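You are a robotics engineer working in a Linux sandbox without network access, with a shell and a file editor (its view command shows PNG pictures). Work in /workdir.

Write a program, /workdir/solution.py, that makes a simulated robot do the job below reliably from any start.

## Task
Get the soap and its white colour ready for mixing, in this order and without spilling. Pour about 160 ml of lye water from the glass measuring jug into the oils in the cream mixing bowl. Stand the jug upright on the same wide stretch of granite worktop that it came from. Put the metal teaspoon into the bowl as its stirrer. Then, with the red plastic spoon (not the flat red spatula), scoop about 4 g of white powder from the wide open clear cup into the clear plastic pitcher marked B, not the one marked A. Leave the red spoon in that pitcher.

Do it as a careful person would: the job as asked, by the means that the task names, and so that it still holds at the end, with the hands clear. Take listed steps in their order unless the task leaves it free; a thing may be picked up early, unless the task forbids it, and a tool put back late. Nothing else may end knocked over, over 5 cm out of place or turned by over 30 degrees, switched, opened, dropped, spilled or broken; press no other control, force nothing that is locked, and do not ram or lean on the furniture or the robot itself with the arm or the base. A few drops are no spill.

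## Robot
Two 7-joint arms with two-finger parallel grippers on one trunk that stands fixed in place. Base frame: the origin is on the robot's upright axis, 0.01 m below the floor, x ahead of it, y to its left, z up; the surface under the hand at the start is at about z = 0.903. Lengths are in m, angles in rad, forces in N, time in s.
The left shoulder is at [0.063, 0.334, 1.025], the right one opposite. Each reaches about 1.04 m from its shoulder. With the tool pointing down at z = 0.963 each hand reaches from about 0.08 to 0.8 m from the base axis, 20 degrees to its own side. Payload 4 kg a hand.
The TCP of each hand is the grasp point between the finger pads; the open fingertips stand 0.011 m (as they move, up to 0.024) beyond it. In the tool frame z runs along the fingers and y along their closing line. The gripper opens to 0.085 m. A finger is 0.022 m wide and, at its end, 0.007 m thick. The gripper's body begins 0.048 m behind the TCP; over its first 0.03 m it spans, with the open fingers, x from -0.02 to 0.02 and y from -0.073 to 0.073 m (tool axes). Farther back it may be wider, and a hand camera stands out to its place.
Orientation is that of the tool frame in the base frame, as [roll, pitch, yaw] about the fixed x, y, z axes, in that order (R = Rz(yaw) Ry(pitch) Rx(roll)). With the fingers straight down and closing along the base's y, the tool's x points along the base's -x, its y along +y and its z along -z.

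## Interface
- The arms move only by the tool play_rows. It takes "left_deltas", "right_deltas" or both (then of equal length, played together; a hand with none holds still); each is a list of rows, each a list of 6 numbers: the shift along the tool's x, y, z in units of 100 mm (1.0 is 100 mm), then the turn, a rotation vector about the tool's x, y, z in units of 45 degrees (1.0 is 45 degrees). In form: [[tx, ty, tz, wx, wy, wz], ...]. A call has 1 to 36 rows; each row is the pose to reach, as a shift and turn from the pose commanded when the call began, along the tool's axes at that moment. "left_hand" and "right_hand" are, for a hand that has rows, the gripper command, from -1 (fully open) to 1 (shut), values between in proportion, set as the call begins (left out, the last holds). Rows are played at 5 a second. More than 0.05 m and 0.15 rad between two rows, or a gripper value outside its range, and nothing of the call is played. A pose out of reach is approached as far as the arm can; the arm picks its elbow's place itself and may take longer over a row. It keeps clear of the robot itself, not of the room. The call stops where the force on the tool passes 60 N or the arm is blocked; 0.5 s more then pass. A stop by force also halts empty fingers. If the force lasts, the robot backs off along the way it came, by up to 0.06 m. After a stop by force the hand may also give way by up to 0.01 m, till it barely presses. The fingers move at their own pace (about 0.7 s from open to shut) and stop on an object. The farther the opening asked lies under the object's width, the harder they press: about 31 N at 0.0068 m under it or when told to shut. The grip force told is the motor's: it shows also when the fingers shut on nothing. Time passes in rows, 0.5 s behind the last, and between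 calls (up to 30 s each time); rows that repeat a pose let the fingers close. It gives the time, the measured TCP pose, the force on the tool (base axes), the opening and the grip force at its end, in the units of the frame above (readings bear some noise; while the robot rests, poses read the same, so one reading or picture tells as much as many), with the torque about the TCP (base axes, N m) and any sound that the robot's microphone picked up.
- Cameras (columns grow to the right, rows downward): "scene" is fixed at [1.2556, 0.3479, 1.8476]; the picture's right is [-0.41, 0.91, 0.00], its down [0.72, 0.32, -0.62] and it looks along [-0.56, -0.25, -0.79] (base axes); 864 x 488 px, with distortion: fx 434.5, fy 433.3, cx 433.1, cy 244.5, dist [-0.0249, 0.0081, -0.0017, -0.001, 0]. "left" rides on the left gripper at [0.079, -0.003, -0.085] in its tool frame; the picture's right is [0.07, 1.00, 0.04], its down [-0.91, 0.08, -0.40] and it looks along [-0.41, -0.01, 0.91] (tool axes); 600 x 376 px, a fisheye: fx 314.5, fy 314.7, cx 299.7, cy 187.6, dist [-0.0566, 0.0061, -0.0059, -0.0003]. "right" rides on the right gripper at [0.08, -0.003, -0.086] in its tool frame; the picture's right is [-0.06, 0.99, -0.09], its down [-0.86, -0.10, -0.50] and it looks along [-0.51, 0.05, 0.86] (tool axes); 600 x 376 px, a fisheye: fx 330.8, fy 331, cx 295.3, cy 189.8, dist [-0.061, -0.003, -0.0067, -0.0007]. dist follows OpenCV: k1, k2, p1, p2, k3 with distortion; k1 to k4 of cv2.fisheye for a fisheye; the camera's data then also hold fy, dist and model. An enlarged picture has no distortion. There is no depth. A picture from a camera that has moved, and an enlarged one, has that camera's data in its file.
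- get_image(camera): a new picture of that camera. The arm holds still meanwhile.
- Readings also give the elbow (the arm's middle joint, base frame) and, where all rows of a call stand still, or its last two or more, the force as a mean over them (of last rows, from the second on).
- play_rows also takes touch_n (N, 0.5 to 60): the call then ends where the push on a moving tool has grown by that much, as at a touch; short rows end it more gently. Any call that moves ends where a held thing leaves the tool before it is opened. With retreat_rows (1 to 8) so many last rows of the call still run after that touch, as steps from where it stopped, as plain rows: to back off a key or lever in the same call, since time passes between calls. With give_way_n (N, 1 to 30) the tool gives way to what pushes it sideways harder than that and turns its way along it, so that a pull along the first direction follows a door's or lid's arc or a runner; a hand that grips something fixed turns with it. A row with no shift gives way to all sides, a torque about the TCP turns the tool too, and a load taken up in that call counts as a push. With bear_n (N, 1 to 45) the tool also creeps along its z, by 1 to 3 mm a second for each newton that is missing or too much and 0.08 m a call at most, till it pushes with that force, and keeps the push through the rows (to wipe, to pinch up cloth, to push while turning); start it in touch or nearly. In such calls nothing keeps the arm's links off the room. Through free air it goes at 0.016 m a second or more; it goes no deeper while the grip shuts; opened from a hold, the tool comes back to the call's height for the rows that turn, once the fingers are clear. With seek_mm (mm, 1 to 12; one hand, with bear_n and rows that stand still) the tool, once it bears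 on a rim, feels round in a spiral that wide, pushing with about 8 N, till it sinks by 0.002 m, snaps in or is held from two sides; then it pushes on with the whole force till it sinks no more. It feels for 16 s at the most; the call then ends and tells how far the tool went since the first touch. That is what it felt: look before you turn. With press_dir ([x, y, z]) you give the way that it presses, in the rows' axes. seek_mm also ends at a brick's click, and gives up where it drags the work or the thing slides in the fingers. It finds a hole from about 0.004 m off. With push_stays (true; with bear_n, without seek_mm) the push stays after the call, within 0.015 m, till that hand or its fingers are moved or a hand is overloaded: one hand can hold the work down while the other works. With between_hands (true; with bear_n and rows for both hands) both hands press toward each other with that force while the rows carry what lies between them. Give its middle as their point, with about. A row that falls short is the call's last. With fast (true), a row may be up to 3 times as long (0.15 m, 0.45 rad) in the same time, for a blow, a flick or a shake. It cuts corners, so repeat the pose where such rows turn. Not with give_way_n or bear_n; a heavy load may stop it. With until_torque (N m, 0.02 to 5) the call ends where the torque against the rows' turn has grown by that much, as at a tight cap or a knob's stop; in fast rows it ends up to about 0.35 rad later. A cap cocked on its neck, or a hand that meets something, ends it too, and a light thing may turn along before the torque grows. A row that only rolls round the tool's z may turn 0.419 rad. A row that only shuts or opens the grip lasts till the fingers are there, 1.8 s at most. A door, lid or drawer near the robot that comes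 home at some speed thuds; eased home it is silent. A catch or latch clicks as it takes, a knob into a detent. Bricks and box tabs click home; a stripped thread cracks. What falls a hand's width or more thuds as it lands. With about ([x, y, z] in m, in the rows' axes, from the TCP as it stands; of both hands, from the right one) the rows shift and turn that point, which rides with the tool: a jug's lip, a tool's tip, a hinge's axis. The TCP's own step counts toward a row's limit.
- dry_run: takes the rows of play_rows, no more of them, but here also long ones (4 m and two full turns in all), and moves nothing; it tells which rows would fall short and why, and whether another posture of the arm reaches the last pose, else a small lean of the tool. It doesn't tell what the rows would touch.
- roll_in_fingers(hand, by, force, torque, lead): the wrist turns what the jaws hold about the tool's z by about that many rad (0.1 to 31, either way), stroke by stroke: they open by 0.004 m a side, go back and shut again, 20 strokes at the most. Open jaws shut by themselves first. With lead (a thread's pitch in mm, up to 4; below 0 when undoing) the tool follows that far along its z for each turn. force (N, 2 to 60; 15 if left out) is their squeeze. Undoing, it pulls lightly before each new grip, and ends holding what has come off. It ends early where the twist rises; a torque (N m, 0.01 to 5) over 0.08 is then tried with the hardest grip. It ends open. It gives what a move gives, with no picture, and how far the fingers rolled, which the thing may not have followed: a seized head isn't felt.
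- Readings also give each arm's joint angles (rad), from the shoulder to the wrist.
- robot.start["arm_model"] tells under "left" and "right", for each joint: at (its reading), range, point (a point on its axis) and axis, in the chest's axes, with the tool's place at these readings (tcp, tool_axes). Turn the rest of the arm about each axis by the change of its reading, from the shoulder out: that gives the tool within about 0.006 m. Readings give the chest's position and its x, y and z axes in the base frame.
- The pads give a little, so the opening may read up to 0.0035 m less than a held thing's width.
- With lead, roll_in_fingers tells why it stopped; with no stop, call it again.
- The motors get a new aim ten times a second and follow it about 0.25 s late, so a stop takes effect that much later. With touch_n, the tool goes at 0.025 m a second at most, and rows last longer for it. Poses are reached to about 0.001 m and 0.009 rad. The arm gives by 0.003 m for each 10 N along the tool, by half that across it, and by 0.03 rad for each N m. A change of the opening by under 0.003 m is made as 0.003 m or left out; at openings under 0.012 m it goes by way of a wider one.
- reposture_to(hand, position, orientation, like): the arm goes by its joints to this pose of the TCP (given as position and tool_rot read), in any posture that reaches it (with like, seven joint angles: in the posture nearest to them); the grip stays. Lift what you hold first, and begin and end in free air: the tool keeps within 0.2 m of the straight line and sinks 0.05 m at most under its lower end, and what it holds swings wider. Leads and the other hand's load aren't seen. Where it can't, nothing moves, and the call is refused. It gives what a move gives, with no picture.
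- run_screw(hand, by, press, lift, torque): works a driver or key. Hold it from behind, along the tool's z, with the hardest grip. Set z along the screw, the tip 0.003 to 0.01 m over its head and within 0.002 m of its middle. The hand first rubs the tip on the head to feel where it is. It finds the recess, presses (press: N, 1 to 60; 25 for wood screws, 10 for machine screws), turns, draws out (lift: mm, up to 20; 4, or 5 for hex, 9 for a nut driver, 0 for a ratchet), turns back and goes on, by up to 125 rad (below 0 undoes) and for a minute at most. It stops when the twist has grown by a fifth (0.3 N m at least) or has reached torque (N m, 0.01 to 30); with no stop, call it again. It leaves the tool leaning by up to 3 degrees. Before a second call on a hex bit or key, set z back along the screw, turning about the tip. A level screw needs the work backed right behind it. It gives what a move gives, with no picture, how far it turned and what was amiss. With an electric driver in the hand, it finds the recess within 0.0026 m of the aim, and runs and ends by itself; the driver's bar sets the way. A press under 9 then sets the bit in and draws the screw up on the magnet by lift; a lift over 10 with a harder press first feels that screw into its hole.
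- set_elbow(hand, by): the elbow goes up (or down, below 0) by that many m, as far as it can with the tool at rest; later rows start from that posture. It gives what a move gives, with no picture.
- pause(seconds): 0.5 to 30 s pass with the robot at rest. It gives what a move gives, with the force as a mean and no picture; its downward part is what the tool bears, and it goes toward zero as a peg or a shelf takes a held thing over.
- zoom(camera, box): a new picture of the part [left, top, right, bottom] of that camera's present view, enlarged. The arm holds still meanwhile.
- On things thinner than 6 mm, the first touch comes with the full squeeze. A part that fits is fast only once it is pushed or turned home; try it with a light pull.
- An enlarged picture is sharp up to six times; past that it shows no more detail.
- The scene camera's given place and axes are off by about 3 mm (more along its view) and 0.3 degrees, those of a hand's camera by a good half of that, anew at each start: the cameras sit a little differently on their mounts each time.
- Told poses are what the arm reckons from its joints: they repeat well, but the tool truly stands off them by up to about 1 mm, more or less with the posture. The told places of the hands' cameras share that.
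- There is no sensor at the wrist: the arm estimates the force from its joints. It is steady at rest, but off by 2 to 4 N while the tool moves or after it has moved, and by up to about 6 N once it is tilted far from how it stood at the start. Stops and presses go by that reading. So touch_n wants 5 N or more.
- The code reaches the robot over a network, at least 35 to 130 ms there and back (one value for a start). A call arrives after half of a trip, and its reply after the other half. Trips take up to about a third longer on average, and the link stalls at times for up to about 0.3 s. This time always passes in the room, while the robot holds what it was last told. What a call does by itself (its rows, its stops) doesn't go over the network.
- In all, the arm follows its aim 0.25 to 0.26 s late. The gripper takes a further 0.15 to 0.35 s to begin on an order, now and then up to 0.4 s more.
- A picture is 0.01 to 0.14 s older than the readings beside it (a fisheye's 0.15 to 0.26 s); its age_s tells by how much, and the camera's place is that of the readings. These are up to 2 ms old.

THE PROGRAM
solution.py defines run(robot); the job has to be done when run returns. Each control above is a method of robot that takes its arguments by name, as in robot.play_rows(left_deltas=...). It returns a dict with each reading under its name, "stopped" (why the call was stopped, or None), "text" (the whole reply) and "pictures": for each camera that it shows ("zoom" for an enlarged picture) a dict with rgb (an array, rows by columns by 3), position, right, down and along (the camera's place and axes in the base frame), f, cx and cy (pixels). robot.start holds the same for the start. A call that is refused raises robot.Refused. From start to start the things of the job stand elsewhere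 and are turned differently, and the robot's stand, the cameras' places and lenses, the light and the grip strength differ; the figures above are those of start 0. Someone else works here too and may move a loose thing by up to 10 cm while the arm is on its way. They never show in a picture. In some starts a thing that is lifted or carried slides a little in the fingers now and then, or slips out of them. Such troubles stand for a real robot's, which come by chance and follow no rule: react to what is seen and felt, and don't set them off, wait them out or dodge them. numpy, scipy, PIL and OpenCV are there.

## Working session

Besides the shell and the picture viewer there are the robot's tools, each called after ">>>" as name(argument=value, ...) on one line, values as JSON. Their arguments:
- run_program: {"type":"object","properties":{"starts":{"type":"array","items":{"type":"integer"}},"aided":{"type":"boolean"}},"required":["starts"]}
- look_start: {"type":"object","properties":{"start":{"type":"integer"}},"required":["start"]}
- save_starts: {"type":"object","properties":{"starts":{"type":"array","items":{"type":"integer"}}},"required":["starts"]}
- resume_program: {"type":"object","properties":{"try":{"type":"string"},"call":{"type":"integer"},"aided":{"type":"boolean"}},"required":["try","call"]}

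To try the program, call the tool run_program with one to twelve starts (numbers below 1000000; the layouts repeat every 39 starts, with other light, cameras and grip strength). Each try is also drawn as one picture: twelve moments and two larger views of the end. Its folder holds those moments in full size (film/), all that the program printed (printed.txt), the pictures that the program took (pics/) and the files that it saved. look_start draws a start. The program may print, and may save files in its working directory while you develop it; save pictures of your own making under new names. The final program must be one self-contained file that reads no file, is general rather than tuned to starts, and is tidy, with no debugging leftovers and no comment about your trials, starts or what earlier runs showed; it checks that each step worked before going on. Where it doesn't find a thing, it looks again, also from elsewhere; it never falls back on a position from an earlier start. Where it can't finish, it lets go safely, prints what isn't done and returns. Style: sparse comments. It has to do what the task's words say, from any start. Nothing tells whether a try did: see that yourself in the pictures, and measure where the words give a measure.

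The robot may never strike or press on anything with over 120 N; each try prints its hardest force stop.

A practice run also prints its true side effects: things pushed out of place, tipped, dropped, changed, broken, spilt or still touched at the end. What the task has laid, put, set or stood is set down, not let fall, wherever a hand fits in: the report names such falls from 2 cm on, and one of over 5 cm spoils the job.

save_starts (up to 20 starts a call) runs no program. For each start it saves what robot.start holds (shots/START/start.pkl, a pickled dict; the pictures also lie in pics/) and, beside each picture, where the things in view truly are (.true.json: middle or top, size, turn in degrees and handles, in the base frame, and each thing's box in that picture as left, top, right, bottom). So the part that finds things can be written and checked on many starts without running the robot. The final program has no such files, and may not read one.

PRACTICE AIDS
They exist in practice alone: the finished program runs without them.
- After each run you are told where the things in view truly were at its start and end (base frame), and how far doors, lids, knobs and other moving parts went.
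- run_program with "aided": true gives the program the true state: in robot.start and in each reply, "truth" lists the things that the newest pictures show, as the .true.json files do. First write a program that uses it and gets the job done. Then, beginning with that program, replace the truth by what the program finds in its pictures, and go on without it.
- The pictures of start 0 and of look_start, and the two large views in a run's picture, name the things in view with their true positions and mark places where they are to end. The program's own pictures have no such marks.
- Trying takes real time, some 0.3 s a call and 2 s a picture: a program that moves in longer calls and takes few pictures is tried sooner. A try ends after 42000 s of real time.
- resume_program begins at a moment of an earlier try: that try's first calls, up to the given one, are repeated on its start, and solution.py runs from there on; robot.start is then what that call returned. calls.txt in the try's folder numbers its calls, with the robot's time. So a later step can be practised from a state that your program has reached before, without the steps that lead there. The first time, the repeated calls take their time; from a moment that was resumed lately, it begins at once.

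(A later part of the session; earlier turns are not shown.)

View /workdir/v/a.png

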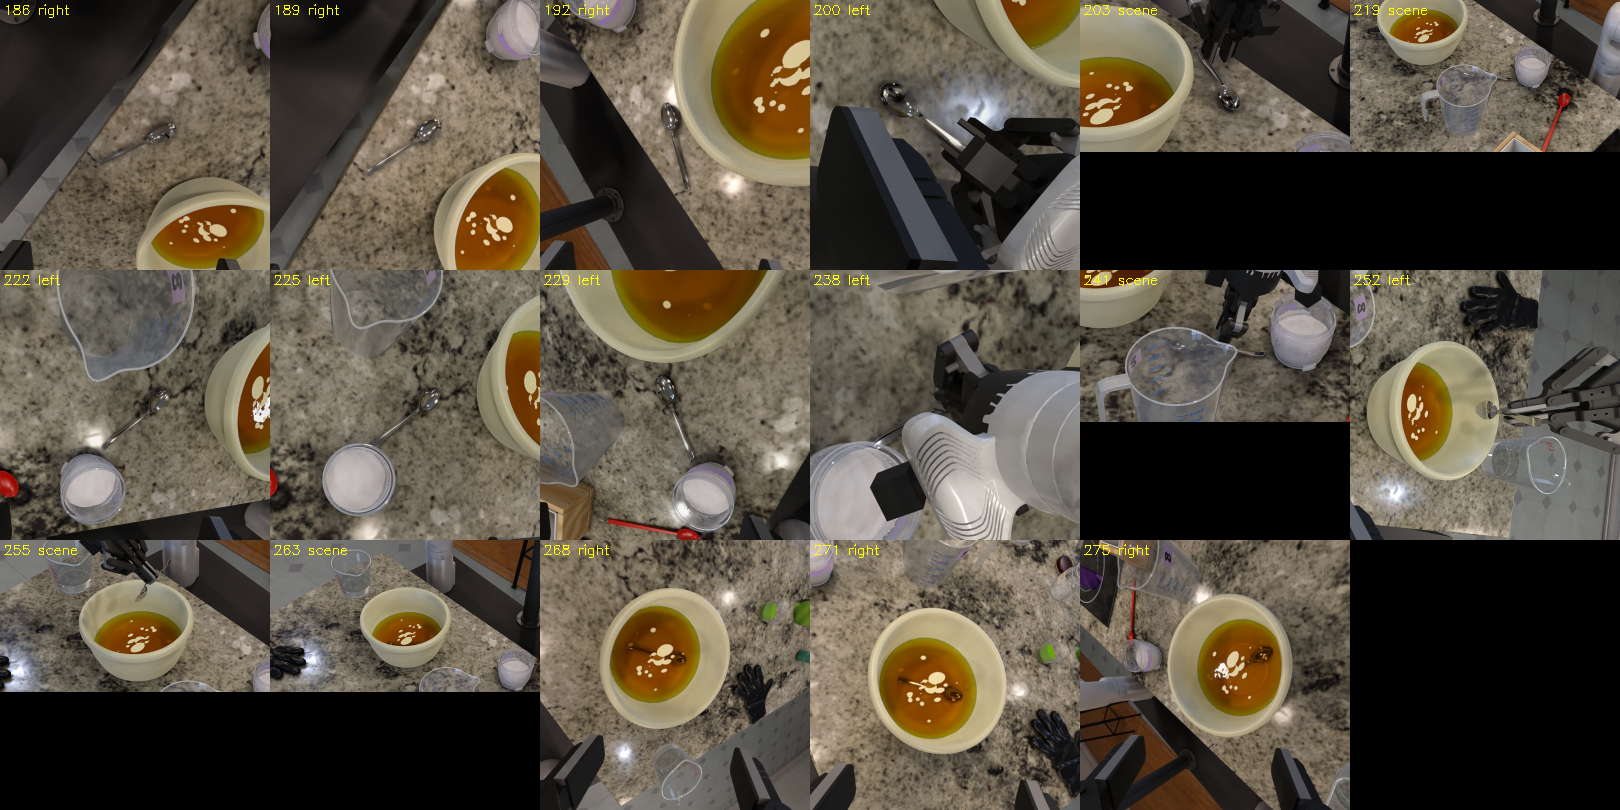

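```bash
cd /workdir && wc -l src/*.py
```

```text
  109 src/00_base.py
  158 src/05_view.py
   63 src/06_worktop.py
  263 src/07_things.py
   93 src/08_world.py
   98 src/09_amounts.py
  350 src/10_arm.py
  142 src/11_sight.py
  463 src/12_job.py
 1739 total
```

```bash
cd /workdir && cat src/12_job.py | head -520
```

```text
# ---------------------------------------------------------------- the steps

class Step:
    """A part of the job. After trouble its attempt can be made again, and goes on from where it got to."""

    spoons = ()
    SEEN = 110

    def __init__(self, sight):
        self.sight, self.link, self.world, self.things = sight, sight.link, sight.world, sight.things
        self.reached = False

    @property
    def holder(self):
        return next((arm for arm in self.link.arms if arm.thing), None)

    def regard(self, arm, shape, views, beyond=0.0):
        """Corrects the arm's grasp where the thing is seen to have slid in the fingers; tells whether it has."""
        held = arm.held
        seen = shape.in_hand(views, held, arm.pose)
        slid = seen.score > 0.5 * shape.least and np.linalg.norm(seen.hull() - held.hull(), axis=1).max() > beyond
        if slid:
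            arm.grasp = inverse(seen.pose) @ arm.pose
        return slid

    def put_down(self, near=None):
        """Lowers the held thing onto its old place or the given one, or else onto bare granite near it."""
        arm, thing, plans = self.holder, self.holder.thing, []
        near, filled = thing.pose if near is None else near, thing.shape is JUG
        spots = sorted([near[:3, 3], *self.world.spots], key=lambda spot: np.linalg.norm(spot - near[:3, 3]))
        for spot, swing, pitch in itertools.product(spots[:150:5], range(0, 360, 45), (0,) if filled else (0, 22)):
            if np.linalg.norm(spot - self.things[BOWL].foot) > 0.12:
                place = placed(spot, yaw_of(near) + rad(swing))
                tool = place @ turn(rad(pitch) * Y, thing.shape.reach * X) @ arm.grasp
                route = [shift(z * Z) @ tool for z in ((arm.pose - tool)[2, 3] if filled else 0.1, 0.025)]
                weight = np.exp(-np.dot(distance(near, place), (100, 5)) - pitch)
                plans.append(Plan(arm=arm, place=place, tool=tool, route=[arm.pose] * filled + route, weight=weight))
        plan = choose(self.world, f"put the {thing.shape.name} down",
                      lambda: ranked(plans, steps=10, here=filled, skip=(thing.shape,), trust=4))
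        if filled:
            arm.move(plan.route[1:2], step=0.02, ease=True)
            arm.carry([shift(0.04 * Z) @ plan.place], step=0.005, touch_n=12)
            self.check_seat(arm)
            plan.tool = plan.place @ arm.grasp
        else:
            begin(plan)
        arm.move([shift(0.025 * Z) @ plan.tool], step=0.01, swing=0.05)
        arm.follow([shift(-0.012 * Z) @ plan.tool], step=0.0015, touch_n=7)
        thing.pose = plan.place
        self.things[thing.shape] = thing
        arm.release(0.036 if filled else 0.018, 0.07)

    def check_seat(self, arm):
        self.regard(arm, JUG, [self.link.view(arm.side)], beyond=0.005)

    def picks(self, spoon, spots, pitches, arms):
        """Plans to take a lying spoon by its handle, at spots (x, height). The first spot and pitch are liked best."""
        plans = []
        for (x, z), pitch, side, roll in itertools.product(spots, pitches, (1, -1), (0, 8, -8, 15, -15)):
            lift, slant = 0.001 + 0.011 * abs(np.cos(rad(pitch))), 0.016 * abs(rad(roll))
            if lift + slant < z - 0.0022:
                grasp = pinch((x, 0, lift), rad(pitch), side) @ shift(-0.024 * Z)
                tool = shift(slant * Z) @ spoon.pose @ turn(rad(roll) * X) @ grasp
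                weight = 0.96 ** abs(pitch - pitches[0]) * 0.9 ** abs(roll) * (1 - 10 * abs(x - spots[0][0]))
                route = [shift(height * Z) @ tool for height in (0.08, 0.01)]
                plans += [Plan(arm=arm, grasp=grasp, tool=tool, slant=slant, weight=weight, route=route) for arm in arms]
        return ranked(plans, steps=3, opening=0.018, trust=4)

    def pick(self, plan, spoon):
        """Feels for the worktop with the fingertips, and shuts them just over it."""
        arm = plan.arm
        arm.grip(0.018)
        begin(plan)
        arm.move([shift(0.03 * Z) @ plan.tool], step=0.015)
        self.sight.confirm(spoon.shape)
        arm.move([shift(0.008 * Z) @ plan.tool], step=0.005, touch_n=12)
        arm.follow([shift(-0.007 * Z) @ plan.tool], step=0.001, touch_n=5)
        arm.move([shift((0.001 - 0.4 * plan.slant) * Z) @ arm.pose])
        arm.take(spoon, plan.grasp)
        arm.move(plan.route[:1], step=0.012, ease=True)
        arm.check_hold()

    def lean_in(self, plan, vessel):
        """Lowers the held spoon into a vessel till its tip touches the bottom, and lets go."""
        arm, self.reached = plan.arm, True
        begin(plan)
        self.sight.confirm(vessel)
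        arm.move(plan.route[1:-1], step=0.012, swing=0.06, ease=True)
        arm.check_hold()
        arm.follow([shift(-0.014 * Z) @ plan.route[-2]], step=0.001, touch_n=4)
        arm.release(0.018, 0.08)


class Lye(Step):
    goal = "pour 160 ml of lye water into the bowl and stand the jug back"
    spoons = (TEASPOON, SPOON)
    AMOUNT = 160

    def __init__(self, sight):
        super().__init__(sight)
        self.at_first, self.last_tilt = None, None

    @staticmethod
    def tilt_for(jug, kept):
        """The tilt in degrees at which the jug keeps so many millilitres."""
        return np.interp(kept / jug.scale ** 3, [0, 38, 59, 82, 110, 142, 177, 215, 300, 430],
                         [84, 68, 65, 62, 59, 56, 53, 50, 44, 35])

    def tipped(self, spot, yaw, tilt):
        """The jug's pose when it is tilted by so many degrees to pour onto a spot of the bowl's bottom."""
        scale = self.things[BOWL].scale
        height = np.interp(tilt, [0, 25, 45, 60, 80], [0.245, 0.225, 0.195, 0.17, 0.15]) * scale
        lip = placed(spot - 0.02 * heading(yaw) + height * Z, yaw, rad(tilt))
        return lip @ shift(np.array([-0.064, 0, -0.103]) * scale)

    def ways(self, arm, jug):
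        """Ways for the jug to the bowl. For a bowl far off it goes more tilted, and pours on the near side."""
        bowl = self.things[BOWL].foot
        for swing, (lift, tilt, nearer, weight) in itertools.product(
                rad(np.arange(-270, 271, 15)), [(0.14, 18, 0, 1), (0.14, 30, 0.035, 0.4), (0.29, 18, 0, 0.2)]):
            yaw, raised = yaw_of(jug.pose) + swing, shift(lift * Z) @ jug.pose
            spot = bowl + nearer * unit((arm.chain.shoulder - bowl) * (1, 1, 0))
            over = self.tipped(spot, yaw, tilt)
            middle = [placed(raised[:3, 3] + share * (over - raised)[:3, 3] * (1, 1, lift < 0.2), yaw - (1 - share) * swing,
                             rad(tilt) * min(1, 1.5 * share)) for share in (0.25, 0.5, 0.75)]
            yield Plan(arm=arm, spot=spot, yaw=yaw, tilt=tilt, way=[raised, *middle, over], weight=weight * (1 - 0.07 * abs(swing)))

    def plans(self, jug, tilt):
        ways = [way for arm in self.link.arms if np.linalg.norm(arm.chain.shoulder - jug.foot) < 0.7
                for way in self.ways(arm, jug)]
        plans = []
        for wall, side, lean in itertools.product((1, -1), (-1, 1), (0, -15, 15, -30)):
            # The fingers pinch the middle of a flat of the wall, a little behind its side.
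            spot = np.array([0, wall * 0.0536, 0.085]) * jug.scale
            grasp = turn(wall * rad(10.5) * Z) @ turn(-wall * rad(8) * X, spot) @ pinch(spot, rad(90 + lean), side)
            for plan in map(copy.copy, ways):
                poses = [jug.pose, *plan.way] + [self.tipped(plan.spot, plan.yaw, angle) for angle in (40, tilt + 5)]
                plan.route = [jug.pose @ grasp @ shift(-0.07 * Z)] + [pose @ grasp for pose in poses]
                plan.grasp, plan.load, plan.weight = grasp, jug.load(grasp), plan.weight * 0.985 ** abs(lean)
                plans.append(plan)
        return ranked(plans, opening=0.036, skip=(JUG,), trust=4)

    def attempt(self):
        if self.holder:
            self.put_down()
        for _ in range(4):
            jug, views = self.sight.locate(JUG)
            kept = lye_in(jug, views)
            self.at_first = self.at_first or kept
            if self.at_first - kept > 0.92 * self.AMOUNT:
                print(f"Poured about {self.at_first - kept:.0f} ml.")
                return
            tilt = self.tilt_for(jug, self.at_first - self.AMOUNT)
            if self.last_tilt:
                tilt += np.clip(self.last_tilt - self.tilt_for(jug, kept), 0, 5)
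            self.sight.locate(BOWL)
            self.sight.rest()
            self.pour(choose(self.world, "pour from the jug", lambda: self.plans(jug, tilt)), jug, tilt)
        raise Trouble("too little lye water came out")

    def pour(self, plan, jug, tilt):
        arm = plan.arm
        arm.grip(0.036)
        begin(plan)
        arm.move([plan.route[1] @ shift(-0.045 * Z)])
        self.sight.confirm(JUG)
        arm.move([plan.route[1]], step=0.005, touch_n=10)
        arm.take(jug, plan.grasp)
        try:
            arm.carry(plan.way[:1], step=0.012, ease=True)
            self.check_seat(arm)
            arm.carry(plan.way, step=0.02, swing=0.1, ease=True)
            self.sight.confirm(BOWL)
            self.check_seat(arm)
            if arm.grasp[2, 3] > 0.105:
                raise Trouble("the jug has slid too far in the fingers")
            self.tip(plan, (plan.tilt, 31, 38), 0.05)
            self.check_seat(arm)
            self.tip(plan, np.linspace(40, tilt, 4), 0.025)
            self.link.call("pause", seconds=2.0)
            self.last_tilt = tilt
            self.tip(plan, (45, 31, plan.tilt), 0.1)
            self.link.call("pause", seconds=1.0)
            self.check_seat(arm)
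        finally:
            arm.check_hold()
            if arm.thing:
                reached = np.argmin([np.dot(distance(arm.held.pose, pose), (1, 0.2)) for pose in plan.way])
                arm.carry(plan.way[reached::-1], step=0.025, swing=0.12, ease=True)
        self.put_down()

    def tip(self, plan, tilts, swing):
        plan.arm.carry([self.tipped(plan.spot, plan.yaw, tilt) for tilt in tilts], step=0.02, swing=swing, ease=True)


class Stirrer(Step):
    goal = "put the teaspoon into the bowl"
    spoons = (TEASPOON, SPOON)
    SPOTS = [(-0.008, 0.008), (0.0, 0.01)]

    def puts(self, arm, spoon, grasp):
        """Plans to lean the teaspoon against the bowl's wall, so steeply that it doesn't slide under the oils."""
        bowl, plans = self.things[BOWL], []
        for yaw, (pitch, weight) in itertools.product(rad(np.arange(0, 360, 20)), [(rad(60), 1), (rad(56), 0.4)]):
            ahead = (0.1365 * np.cos(pitch) + 0.0095 * np.sin(pitch) - 0.104) * bowl.scale
            tip = placed(bowl.foot + ahead * heading(yaw) + 0.014 * Z, yaw, pitch)
            tool = tip @ shift(np.array([-0.068, 0, -0.0095]) * spoon.scale) @ grasp
            route = [shift(z * Z + 0.025 * heading(yaw)) @ tool for z in (0.15, 0.025)] + [tool, tool @ shift(-0.08 * Z)]
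            plans.append(Plan(arm=arm, load=spoon.load(grasp)[1:2], route=route, weight=weight))
        return ranked(plans, steps=12, opening=0.018, trust=4)

    def fetches(self, spoon):
        picks = self.picks(spoon, self.SPOTS, (76, 68, 60), self.link.arms)
        for pick in picks[:24]:
            pick.merit *= max((put.merit for put in self.puts(pick.arm, spoon, pick.grasp)), default=0)
        return by_merit(picks[:24])

    def make_room(self, spoon):
        """Lays a teaspoon that can't be taken at a slant on a roomier place."""
        def room(spot):
            others = [np.linalg.norm(thing.foot - spot) - 0.06 for thing in self.things.values() if thing is not spoon]
            return min(self.world.clearance(spot[None] + 0.06 * Z, 0)[0], *others) - 0.15 * np.hypot(spot[0] - 0.42, spot[1])

        self.pick(choose(self.world, "take the teaspoon",
                         lambda: self.picks(spoon, self.SPOTS, (80, 90, 70, 102), self.link.arms)), spoon)
        self.put_down(placed(max([spoon.foot, *self.world.spots], key=room)))

    def attempt(self):
        bowl, views = self.sight.locate(BOWL)
        if not self.holder:
            if self.reached and area_in(bowl, views, metallic) > self.SEEN:
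                return
            spoon, _ = self.sight.locate(TEASPOON)
            self.sight.rest()
            self.world.measure(1.0)
            if not any(plan.merit > 0.1 for plan in self.fetches(spoon)):
                self.make_room(spoon)
                spoon, _ = self.sight.locate(TEASPOON)
                self.sight.rest()
            self.pick(choose(self.world, "take the teaspoon", lambda: self.fetches(spoon)), spoon)
        arm = self.holder
        self.sight.rest(arm.other)
        plan = choose(self.world, "put the teaspoon into the bowl", lambda: self.puts(arm, arm.thing, arm.grasp))
        self.lean_in(plan, BOWL)
        if area_in(*self.sight.locate(BOWL), metallic) <= self.SEEN:
            raise Lost("the teaspoon is not in the bowl")


class Colour(Step):
    goal = "scoop 4 g of white powder into pitcher B and leave the red spoon in it"
    spoons = (SPOON,)
    AMOUNT = 4.0
    SHOWN = (20, 105, 20)
    SPOTS = [(0.005, 0.0078), (0.035, 0.009), (-0.025, 0.0066)]

    def __init__(self, sight):
        super().__init__(sight)
        self.grams, self.deeper, self.fetch = 0.0, 0.0, None

    def at(self, vessel, yaw, ahead, z, pitch, roll=0):
        """The spoon's pose with its tip so many mm ahead of a vessel's axis and over the worktop."""
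        vessel = self.things[vessel]
        tip = placed(vessel.foot + (ahead * heading(yaw) + z * Z) * vessel.scale / 1000, yaw, rad(pitch), rad(roll))
        return tip @ inverse(placed(np.array([0.0962, 0, 0.012]) * vessel.scale, pitch=rad(-2.5)))

    def end_grasp(self, side):
        """The tool in line with the spoon, with the pads on the flats of the handle's end."""
        return pinch((0.0085 - 0.0965 * self.things[CUP].scale, 0, 0.002), rad(-2.5), 1) @ turn(side * rad(90) * Z)

    def stroke(self, yaw, depth):
        """The spoon's way through the powder, from skimming it (depth 0) to sweeping the cup's bottom (1)."""
        skim = np.array([(0, 45, 62), (15, 16, 62), (22, 18, 56), (26, 26, 50)])
        sweep = np.array([(-10, 45, 68), (-5, 7, 68), (16, 9, 56), (26, 17, 50)])
        keys = [(0, 105, 45), *(skim + depth * (sweep - skim)), (27, 40, 39), (27, 62, 25), self.SHOWN]
        return [self.at(CUP, yaw, *key) for key in keys]

    def crossing(self, yaw, swing, height):
        """The spoon's way from over the cup to over the pitcher."""
        first, last = self.at(CUP, yaw, 20, height, 25), self.at(PITCHER, yaw + swing, 15, height, 25)
        cup, pitcher = self.things[CUP].foot, self.things[PITCHER].foot
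        middle = [shift(share * (pitcher - cup)) @ turn(share * swing * Z, cup) @ first for share in (0.25, 0.5, 0.75)]
        return [first, *middle, last, self.at(PITCHER, yaw + swing, 15, 165, 30)]

    def emptying(self, yaw, roll):
        return [self.at(PITCHER, yaw, 20, 110, 38, angle) for angle in (0, roll / 2, roll)]

    def rounds(self, arm, grasp):
        """Plans for a scoop, the way to the pitcher and the turn that empties the spoon there."""
        def rated(plans, steps):
            for plan in plans:
                plan.arm, plan.grasp, plan.load = arm, grasp, self.things[SPOON].load(grasp)
                plan.route = [pose @ grasp for pose in plan.poses]
            return ranked(plans, steps=steps, opening=0.004, skip=(CUP,), trust=4)

        yaws = rad(np.arange(0, 360, 12))
        scoops = rated([Plan(yaw=yaw, poses=self.stroke(yaw, 1)) for yaw in yaws], 8)
        turns = rated([Plan(yaw=yaw, roll=roll, poses=self.emptying(yaw, roll)) for yaw in yaws for roll in (120, -120)], 6)
        plans = []
        for scoop, over, height in itertools.product(scoops[:12], turns[:20], (190, 310)):
            swing = wrap(over.yaw - scoop.yaw)
            way = self.crossing(scoop.yaw, swing, height)
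            plans.append(Plan(yaw=scoop.yaw, roll=over.roll, way=way, turn=over.poses, weight=(1 - 0.1 * abs(swing)) * 190 / height,
                              poses=scoop.poses[-1:] + scoop.poses + way + over.poses))
        return rated(plans, 36)

    def fetches(self, spoon):
        """Plans to take the spoon so that its end stays free for the other hand, which then has to scoop."""
        plans, hand = [], hand_balls(0.03)
        for giver, side in itertools.product(self.link.arms, (1, -1)):
            taker = apply(self.end_grasp(side), hand[:, :3])
            picks = [pick for pick in self.picks(spoon, self.SPOTS, (90, 80, 100, 68, 112), [giver])
                     if gaps(apply(pick.grasp, hand[:, :3]), hand[:, 3], taker, hand[:, 3]) > 0.015]
            plans += [Plan(pick=pick, side=side, merit=pick.merit * plan.merit) for pick in picks[:1]
                      for plan in self.rounds(giver.other, self.end_grasp(side))[:1]]
        return by_merit(plans)

    def hand_over(self, giver):
        """Passes the spoon to the other hand, which takes it by its end."""
        taker, grasp = giver.other, self.end_grasp(self.fetch.side)
        places = [placed(np.array([x, y, self.world.top + z]) * giver.mirror, rad(yaw) * giver.mirror[1], rad(pitch))
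                  for x, y, z, yaw, pitch in itertools.product((0.33, 0.43), (0.02, 0.14), (0.2, 0.32), (60, 80, 100), (15, 35))]

        def takes(place, depths):
            return Plan(arm=taker, place=place, route=[place @ grasp @ shift(z * Z) for z in depths])

        def offers():
            reached = ranked([takes(place, (-0.07, 0.02, -0.12)) for place in places], steps=4, opening=0.03, alone=True)
            return ranked([Plan(arm=giver, weight=plan.merit, route=[plan.place @ giver.grasp @ shift(z * Z) for z in (0, -0.06)])
                           for plan in reached], steps=2)

        begin(choose(self.world, "offer the red spoon", offers))
        taker.grip(0.03)
        begin(choose(self.world, "take over the red spoon", lambda: ranked([takes(giver.held.pose, (-0.07, -0.055, -0.12))], steps=4)))
        self.regard(giver, HELD_SPOON, self.sight.glance(giver.held.middle, 0.14))
        taker.move(takes(giver.held.pose, (-0.06, 0)).route, step=0.015, ease=True)
        taker.take(giver.thing, grasp)
        giver.release(0.03, 0.06)
        taker.carry([taker.held.pose @ shift(-0.12 * X)])

    def watch(self, arm):
        """Views of the spoon's bowl: by the hand that holds it, from straight above by the other, and the fixed one."""
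        spoon, watcher = arm.held, arm.other
        target = spoon.point(0.076, 0, 0.009)
        if watcher.opening < 0.08:
            watcher.grip(0.085)
        plans = []
        up = spoon.pose[:3, 2]
        toward = unit(np.cross(np.cross(up, watcher.chain.shoulder - target), up))
        for lean, away in itertools.product((0, 0.2, -0.2, 0.45), (0.3, 0.38, 0.23)):
            for plan in self.sight.outlooks(watcher, [target + away * unit(up + lean * toward)], target, 0.15, (0, -0.55, 0.55)):
                plan.weight *= 0.02 ** abs(lean)
                plans.append(plan)
        begin(choose(self.world, "look at the red spoon", lambda: ranked(plans)))
        views = [self.sight.close_up(camera, target, half) for camera, half in ((arm.side, 0.05), (watcher.side, 0.09), ("scene", 0.14))]
        self.sight.rest(watcher)
        return views

    def spoonful(self, arm):
        plan = choose(self.world, "scoop", lambda: self.rounds(arm, arm.grasp))
        begin(plan)
        empty = self.watch(arm)
        self.regard(arm, HELD_SPOON, empty)
        if not face_up(hollow_of(arm.held), empty[0]):
            arm.grasp = turn(np.pi * X, 0.0045 * Z) @ arm.grasp
            return
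        wanted = self.AMOUNT - self.grams
        stroke = self.stroke(plan.yaw, np.clip((wanted - 1.6) / 3.2 + self.deeper, -0.3, 1.1))
        arm.carry(stroke[:1])
        self.sight.confirm(CUP)
        arm.carry(stroke[1:2], step=0.02)
        arm.carry(stroke[2:], step=0.008, swing=0.04, ease=True)
        full = self.watch(arm)
        slid = self.regard(arm, HELD_SPOON, full, beyond=0.004)
        heap = wanted if slid else powder_on(arm.held, empty, full)
        self.deeper = np.clip(self.deeper + 0.15 * (wanted - heap), -0.6, 1.2)
        if slid or heap > wanted + 0.55:
            arm.carry([self.at(CUP, plan.yaw, 12, 55, 50, roll) for roll in (0, plan.roll / 2, plan.roll, plan.roll / 2, 0)] + stroke[:1])
        elif heap > 0.2:
            arm.carry(plan.way, step=0.025, swing=0.08, ease=True)
            self.sight.confirm(PITCHER)
            arm.carry(plan.turn, step=0.02, ease=True)
            self.grams += heap
            self.deeper += 0.1 * heap
            arm.carry(plan.turn[::-1] + plan.way[-1:])

    def leaves(self, arm):
        """Plans to lean the spoon against the pitcher's rim, with its tip in the far corner."""
        plans = []
        for yaw in rad(np.arange(0, 360, 12)):
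            route = [self.at(PITCHER, yaw, *key) @ arm.grasp for key in ((15, 165, 30), (25, 105, 38), (31, 55, 50), (35, 12, 58))]
            beside = abs(wrap(yaw + np.pi - yaw_of(self.things[PITCHER].pose))) > rad(50)
            plans.append(Plan(arm=arm, load=arm.load[:0], weight=1 if beside else 0.4, route=route + [route[-1] @ shift(-0.08 * Z)]))
        return ranked(plans, steps=12, opening=0.018, trust=4)

    def attempt(self):
        self.sight.locate(CUP)
        pitcher, views = self.sight.locate(PITCHER)
        if not self.holder:
            if self.grams > self.AMOUNT - 1 and area_in(pitcher, views, reddish) > self.SEEN:
                return
            spoon, _ = self.sight.locate(SPOON)
            self.sight.rest()
            self.fetch = choose(self.world, "take the red spoon", lambda: self.fetches(spoon))
            self.pick(self.fetch.pick, spoon)
        self.sight.rest(self.holder.other)
        if self.holder.grasp[0, 2] < 0.7:
            self.hand_over(self.holder)
        arm = self.holder
        self.sight.rest(arm.other)
        for _ in range(8):
            if self.grams < self.AMOUNT - 0.45:
                self.spoonful(arm)
        if self.grams < self.AMOUNT - 1:
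            raise Trouble("too little powder came up")
        plan = choose(self.world, "leave the red spoon in the pitcher", lambda: self.leaves(arm))
        self.lean_in(plan, PITCHER)
        print(f"Scooped about {self.grams:.1f} g.")
        if area_in(*self.sight.locate(PITCHER), reddish) <= self.SEEN:
            raise Lost("the red spoon is not in the pitcher")


def carry_out(step, tries=6):
    """Attempts a step till it is done; tells whether it is."""
    lost = not step.things
    for _ in range(tries):
        try:
            for arm in step.link.arms:
                arm.withdraw()
            if lost:
                step.sight.survey(step.spoons)
                lost = False
            step.attempt()
            return True
        except Trouble as trouble:
            print(f"Trouble: {trouble}.")
            lost = lost or isinstance(trouble, Lost)
    return False


def finish(step):
    """Puts down what is still held, and takes the hands away."""
    for _ in range(3):
        try:
            for arm in step.link.arms:
                arm.withdraw()
            if step.holder:
                step.put_down()
            step.sight.rest()
            return
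        except Trouble as trouble:
            print(f"Trouble: {trouble}.")


def run(robot):
    sight = Sight(Link(robot))
    steps = [Lye(sight), Stirrer(sight), Colour(sight)]
    while steps and carry_out(steps[0]):
        steps.pop(0)
    finish(Step(sight))
    for step in steps:
        print(f"Not done: {step.goal}.")
```

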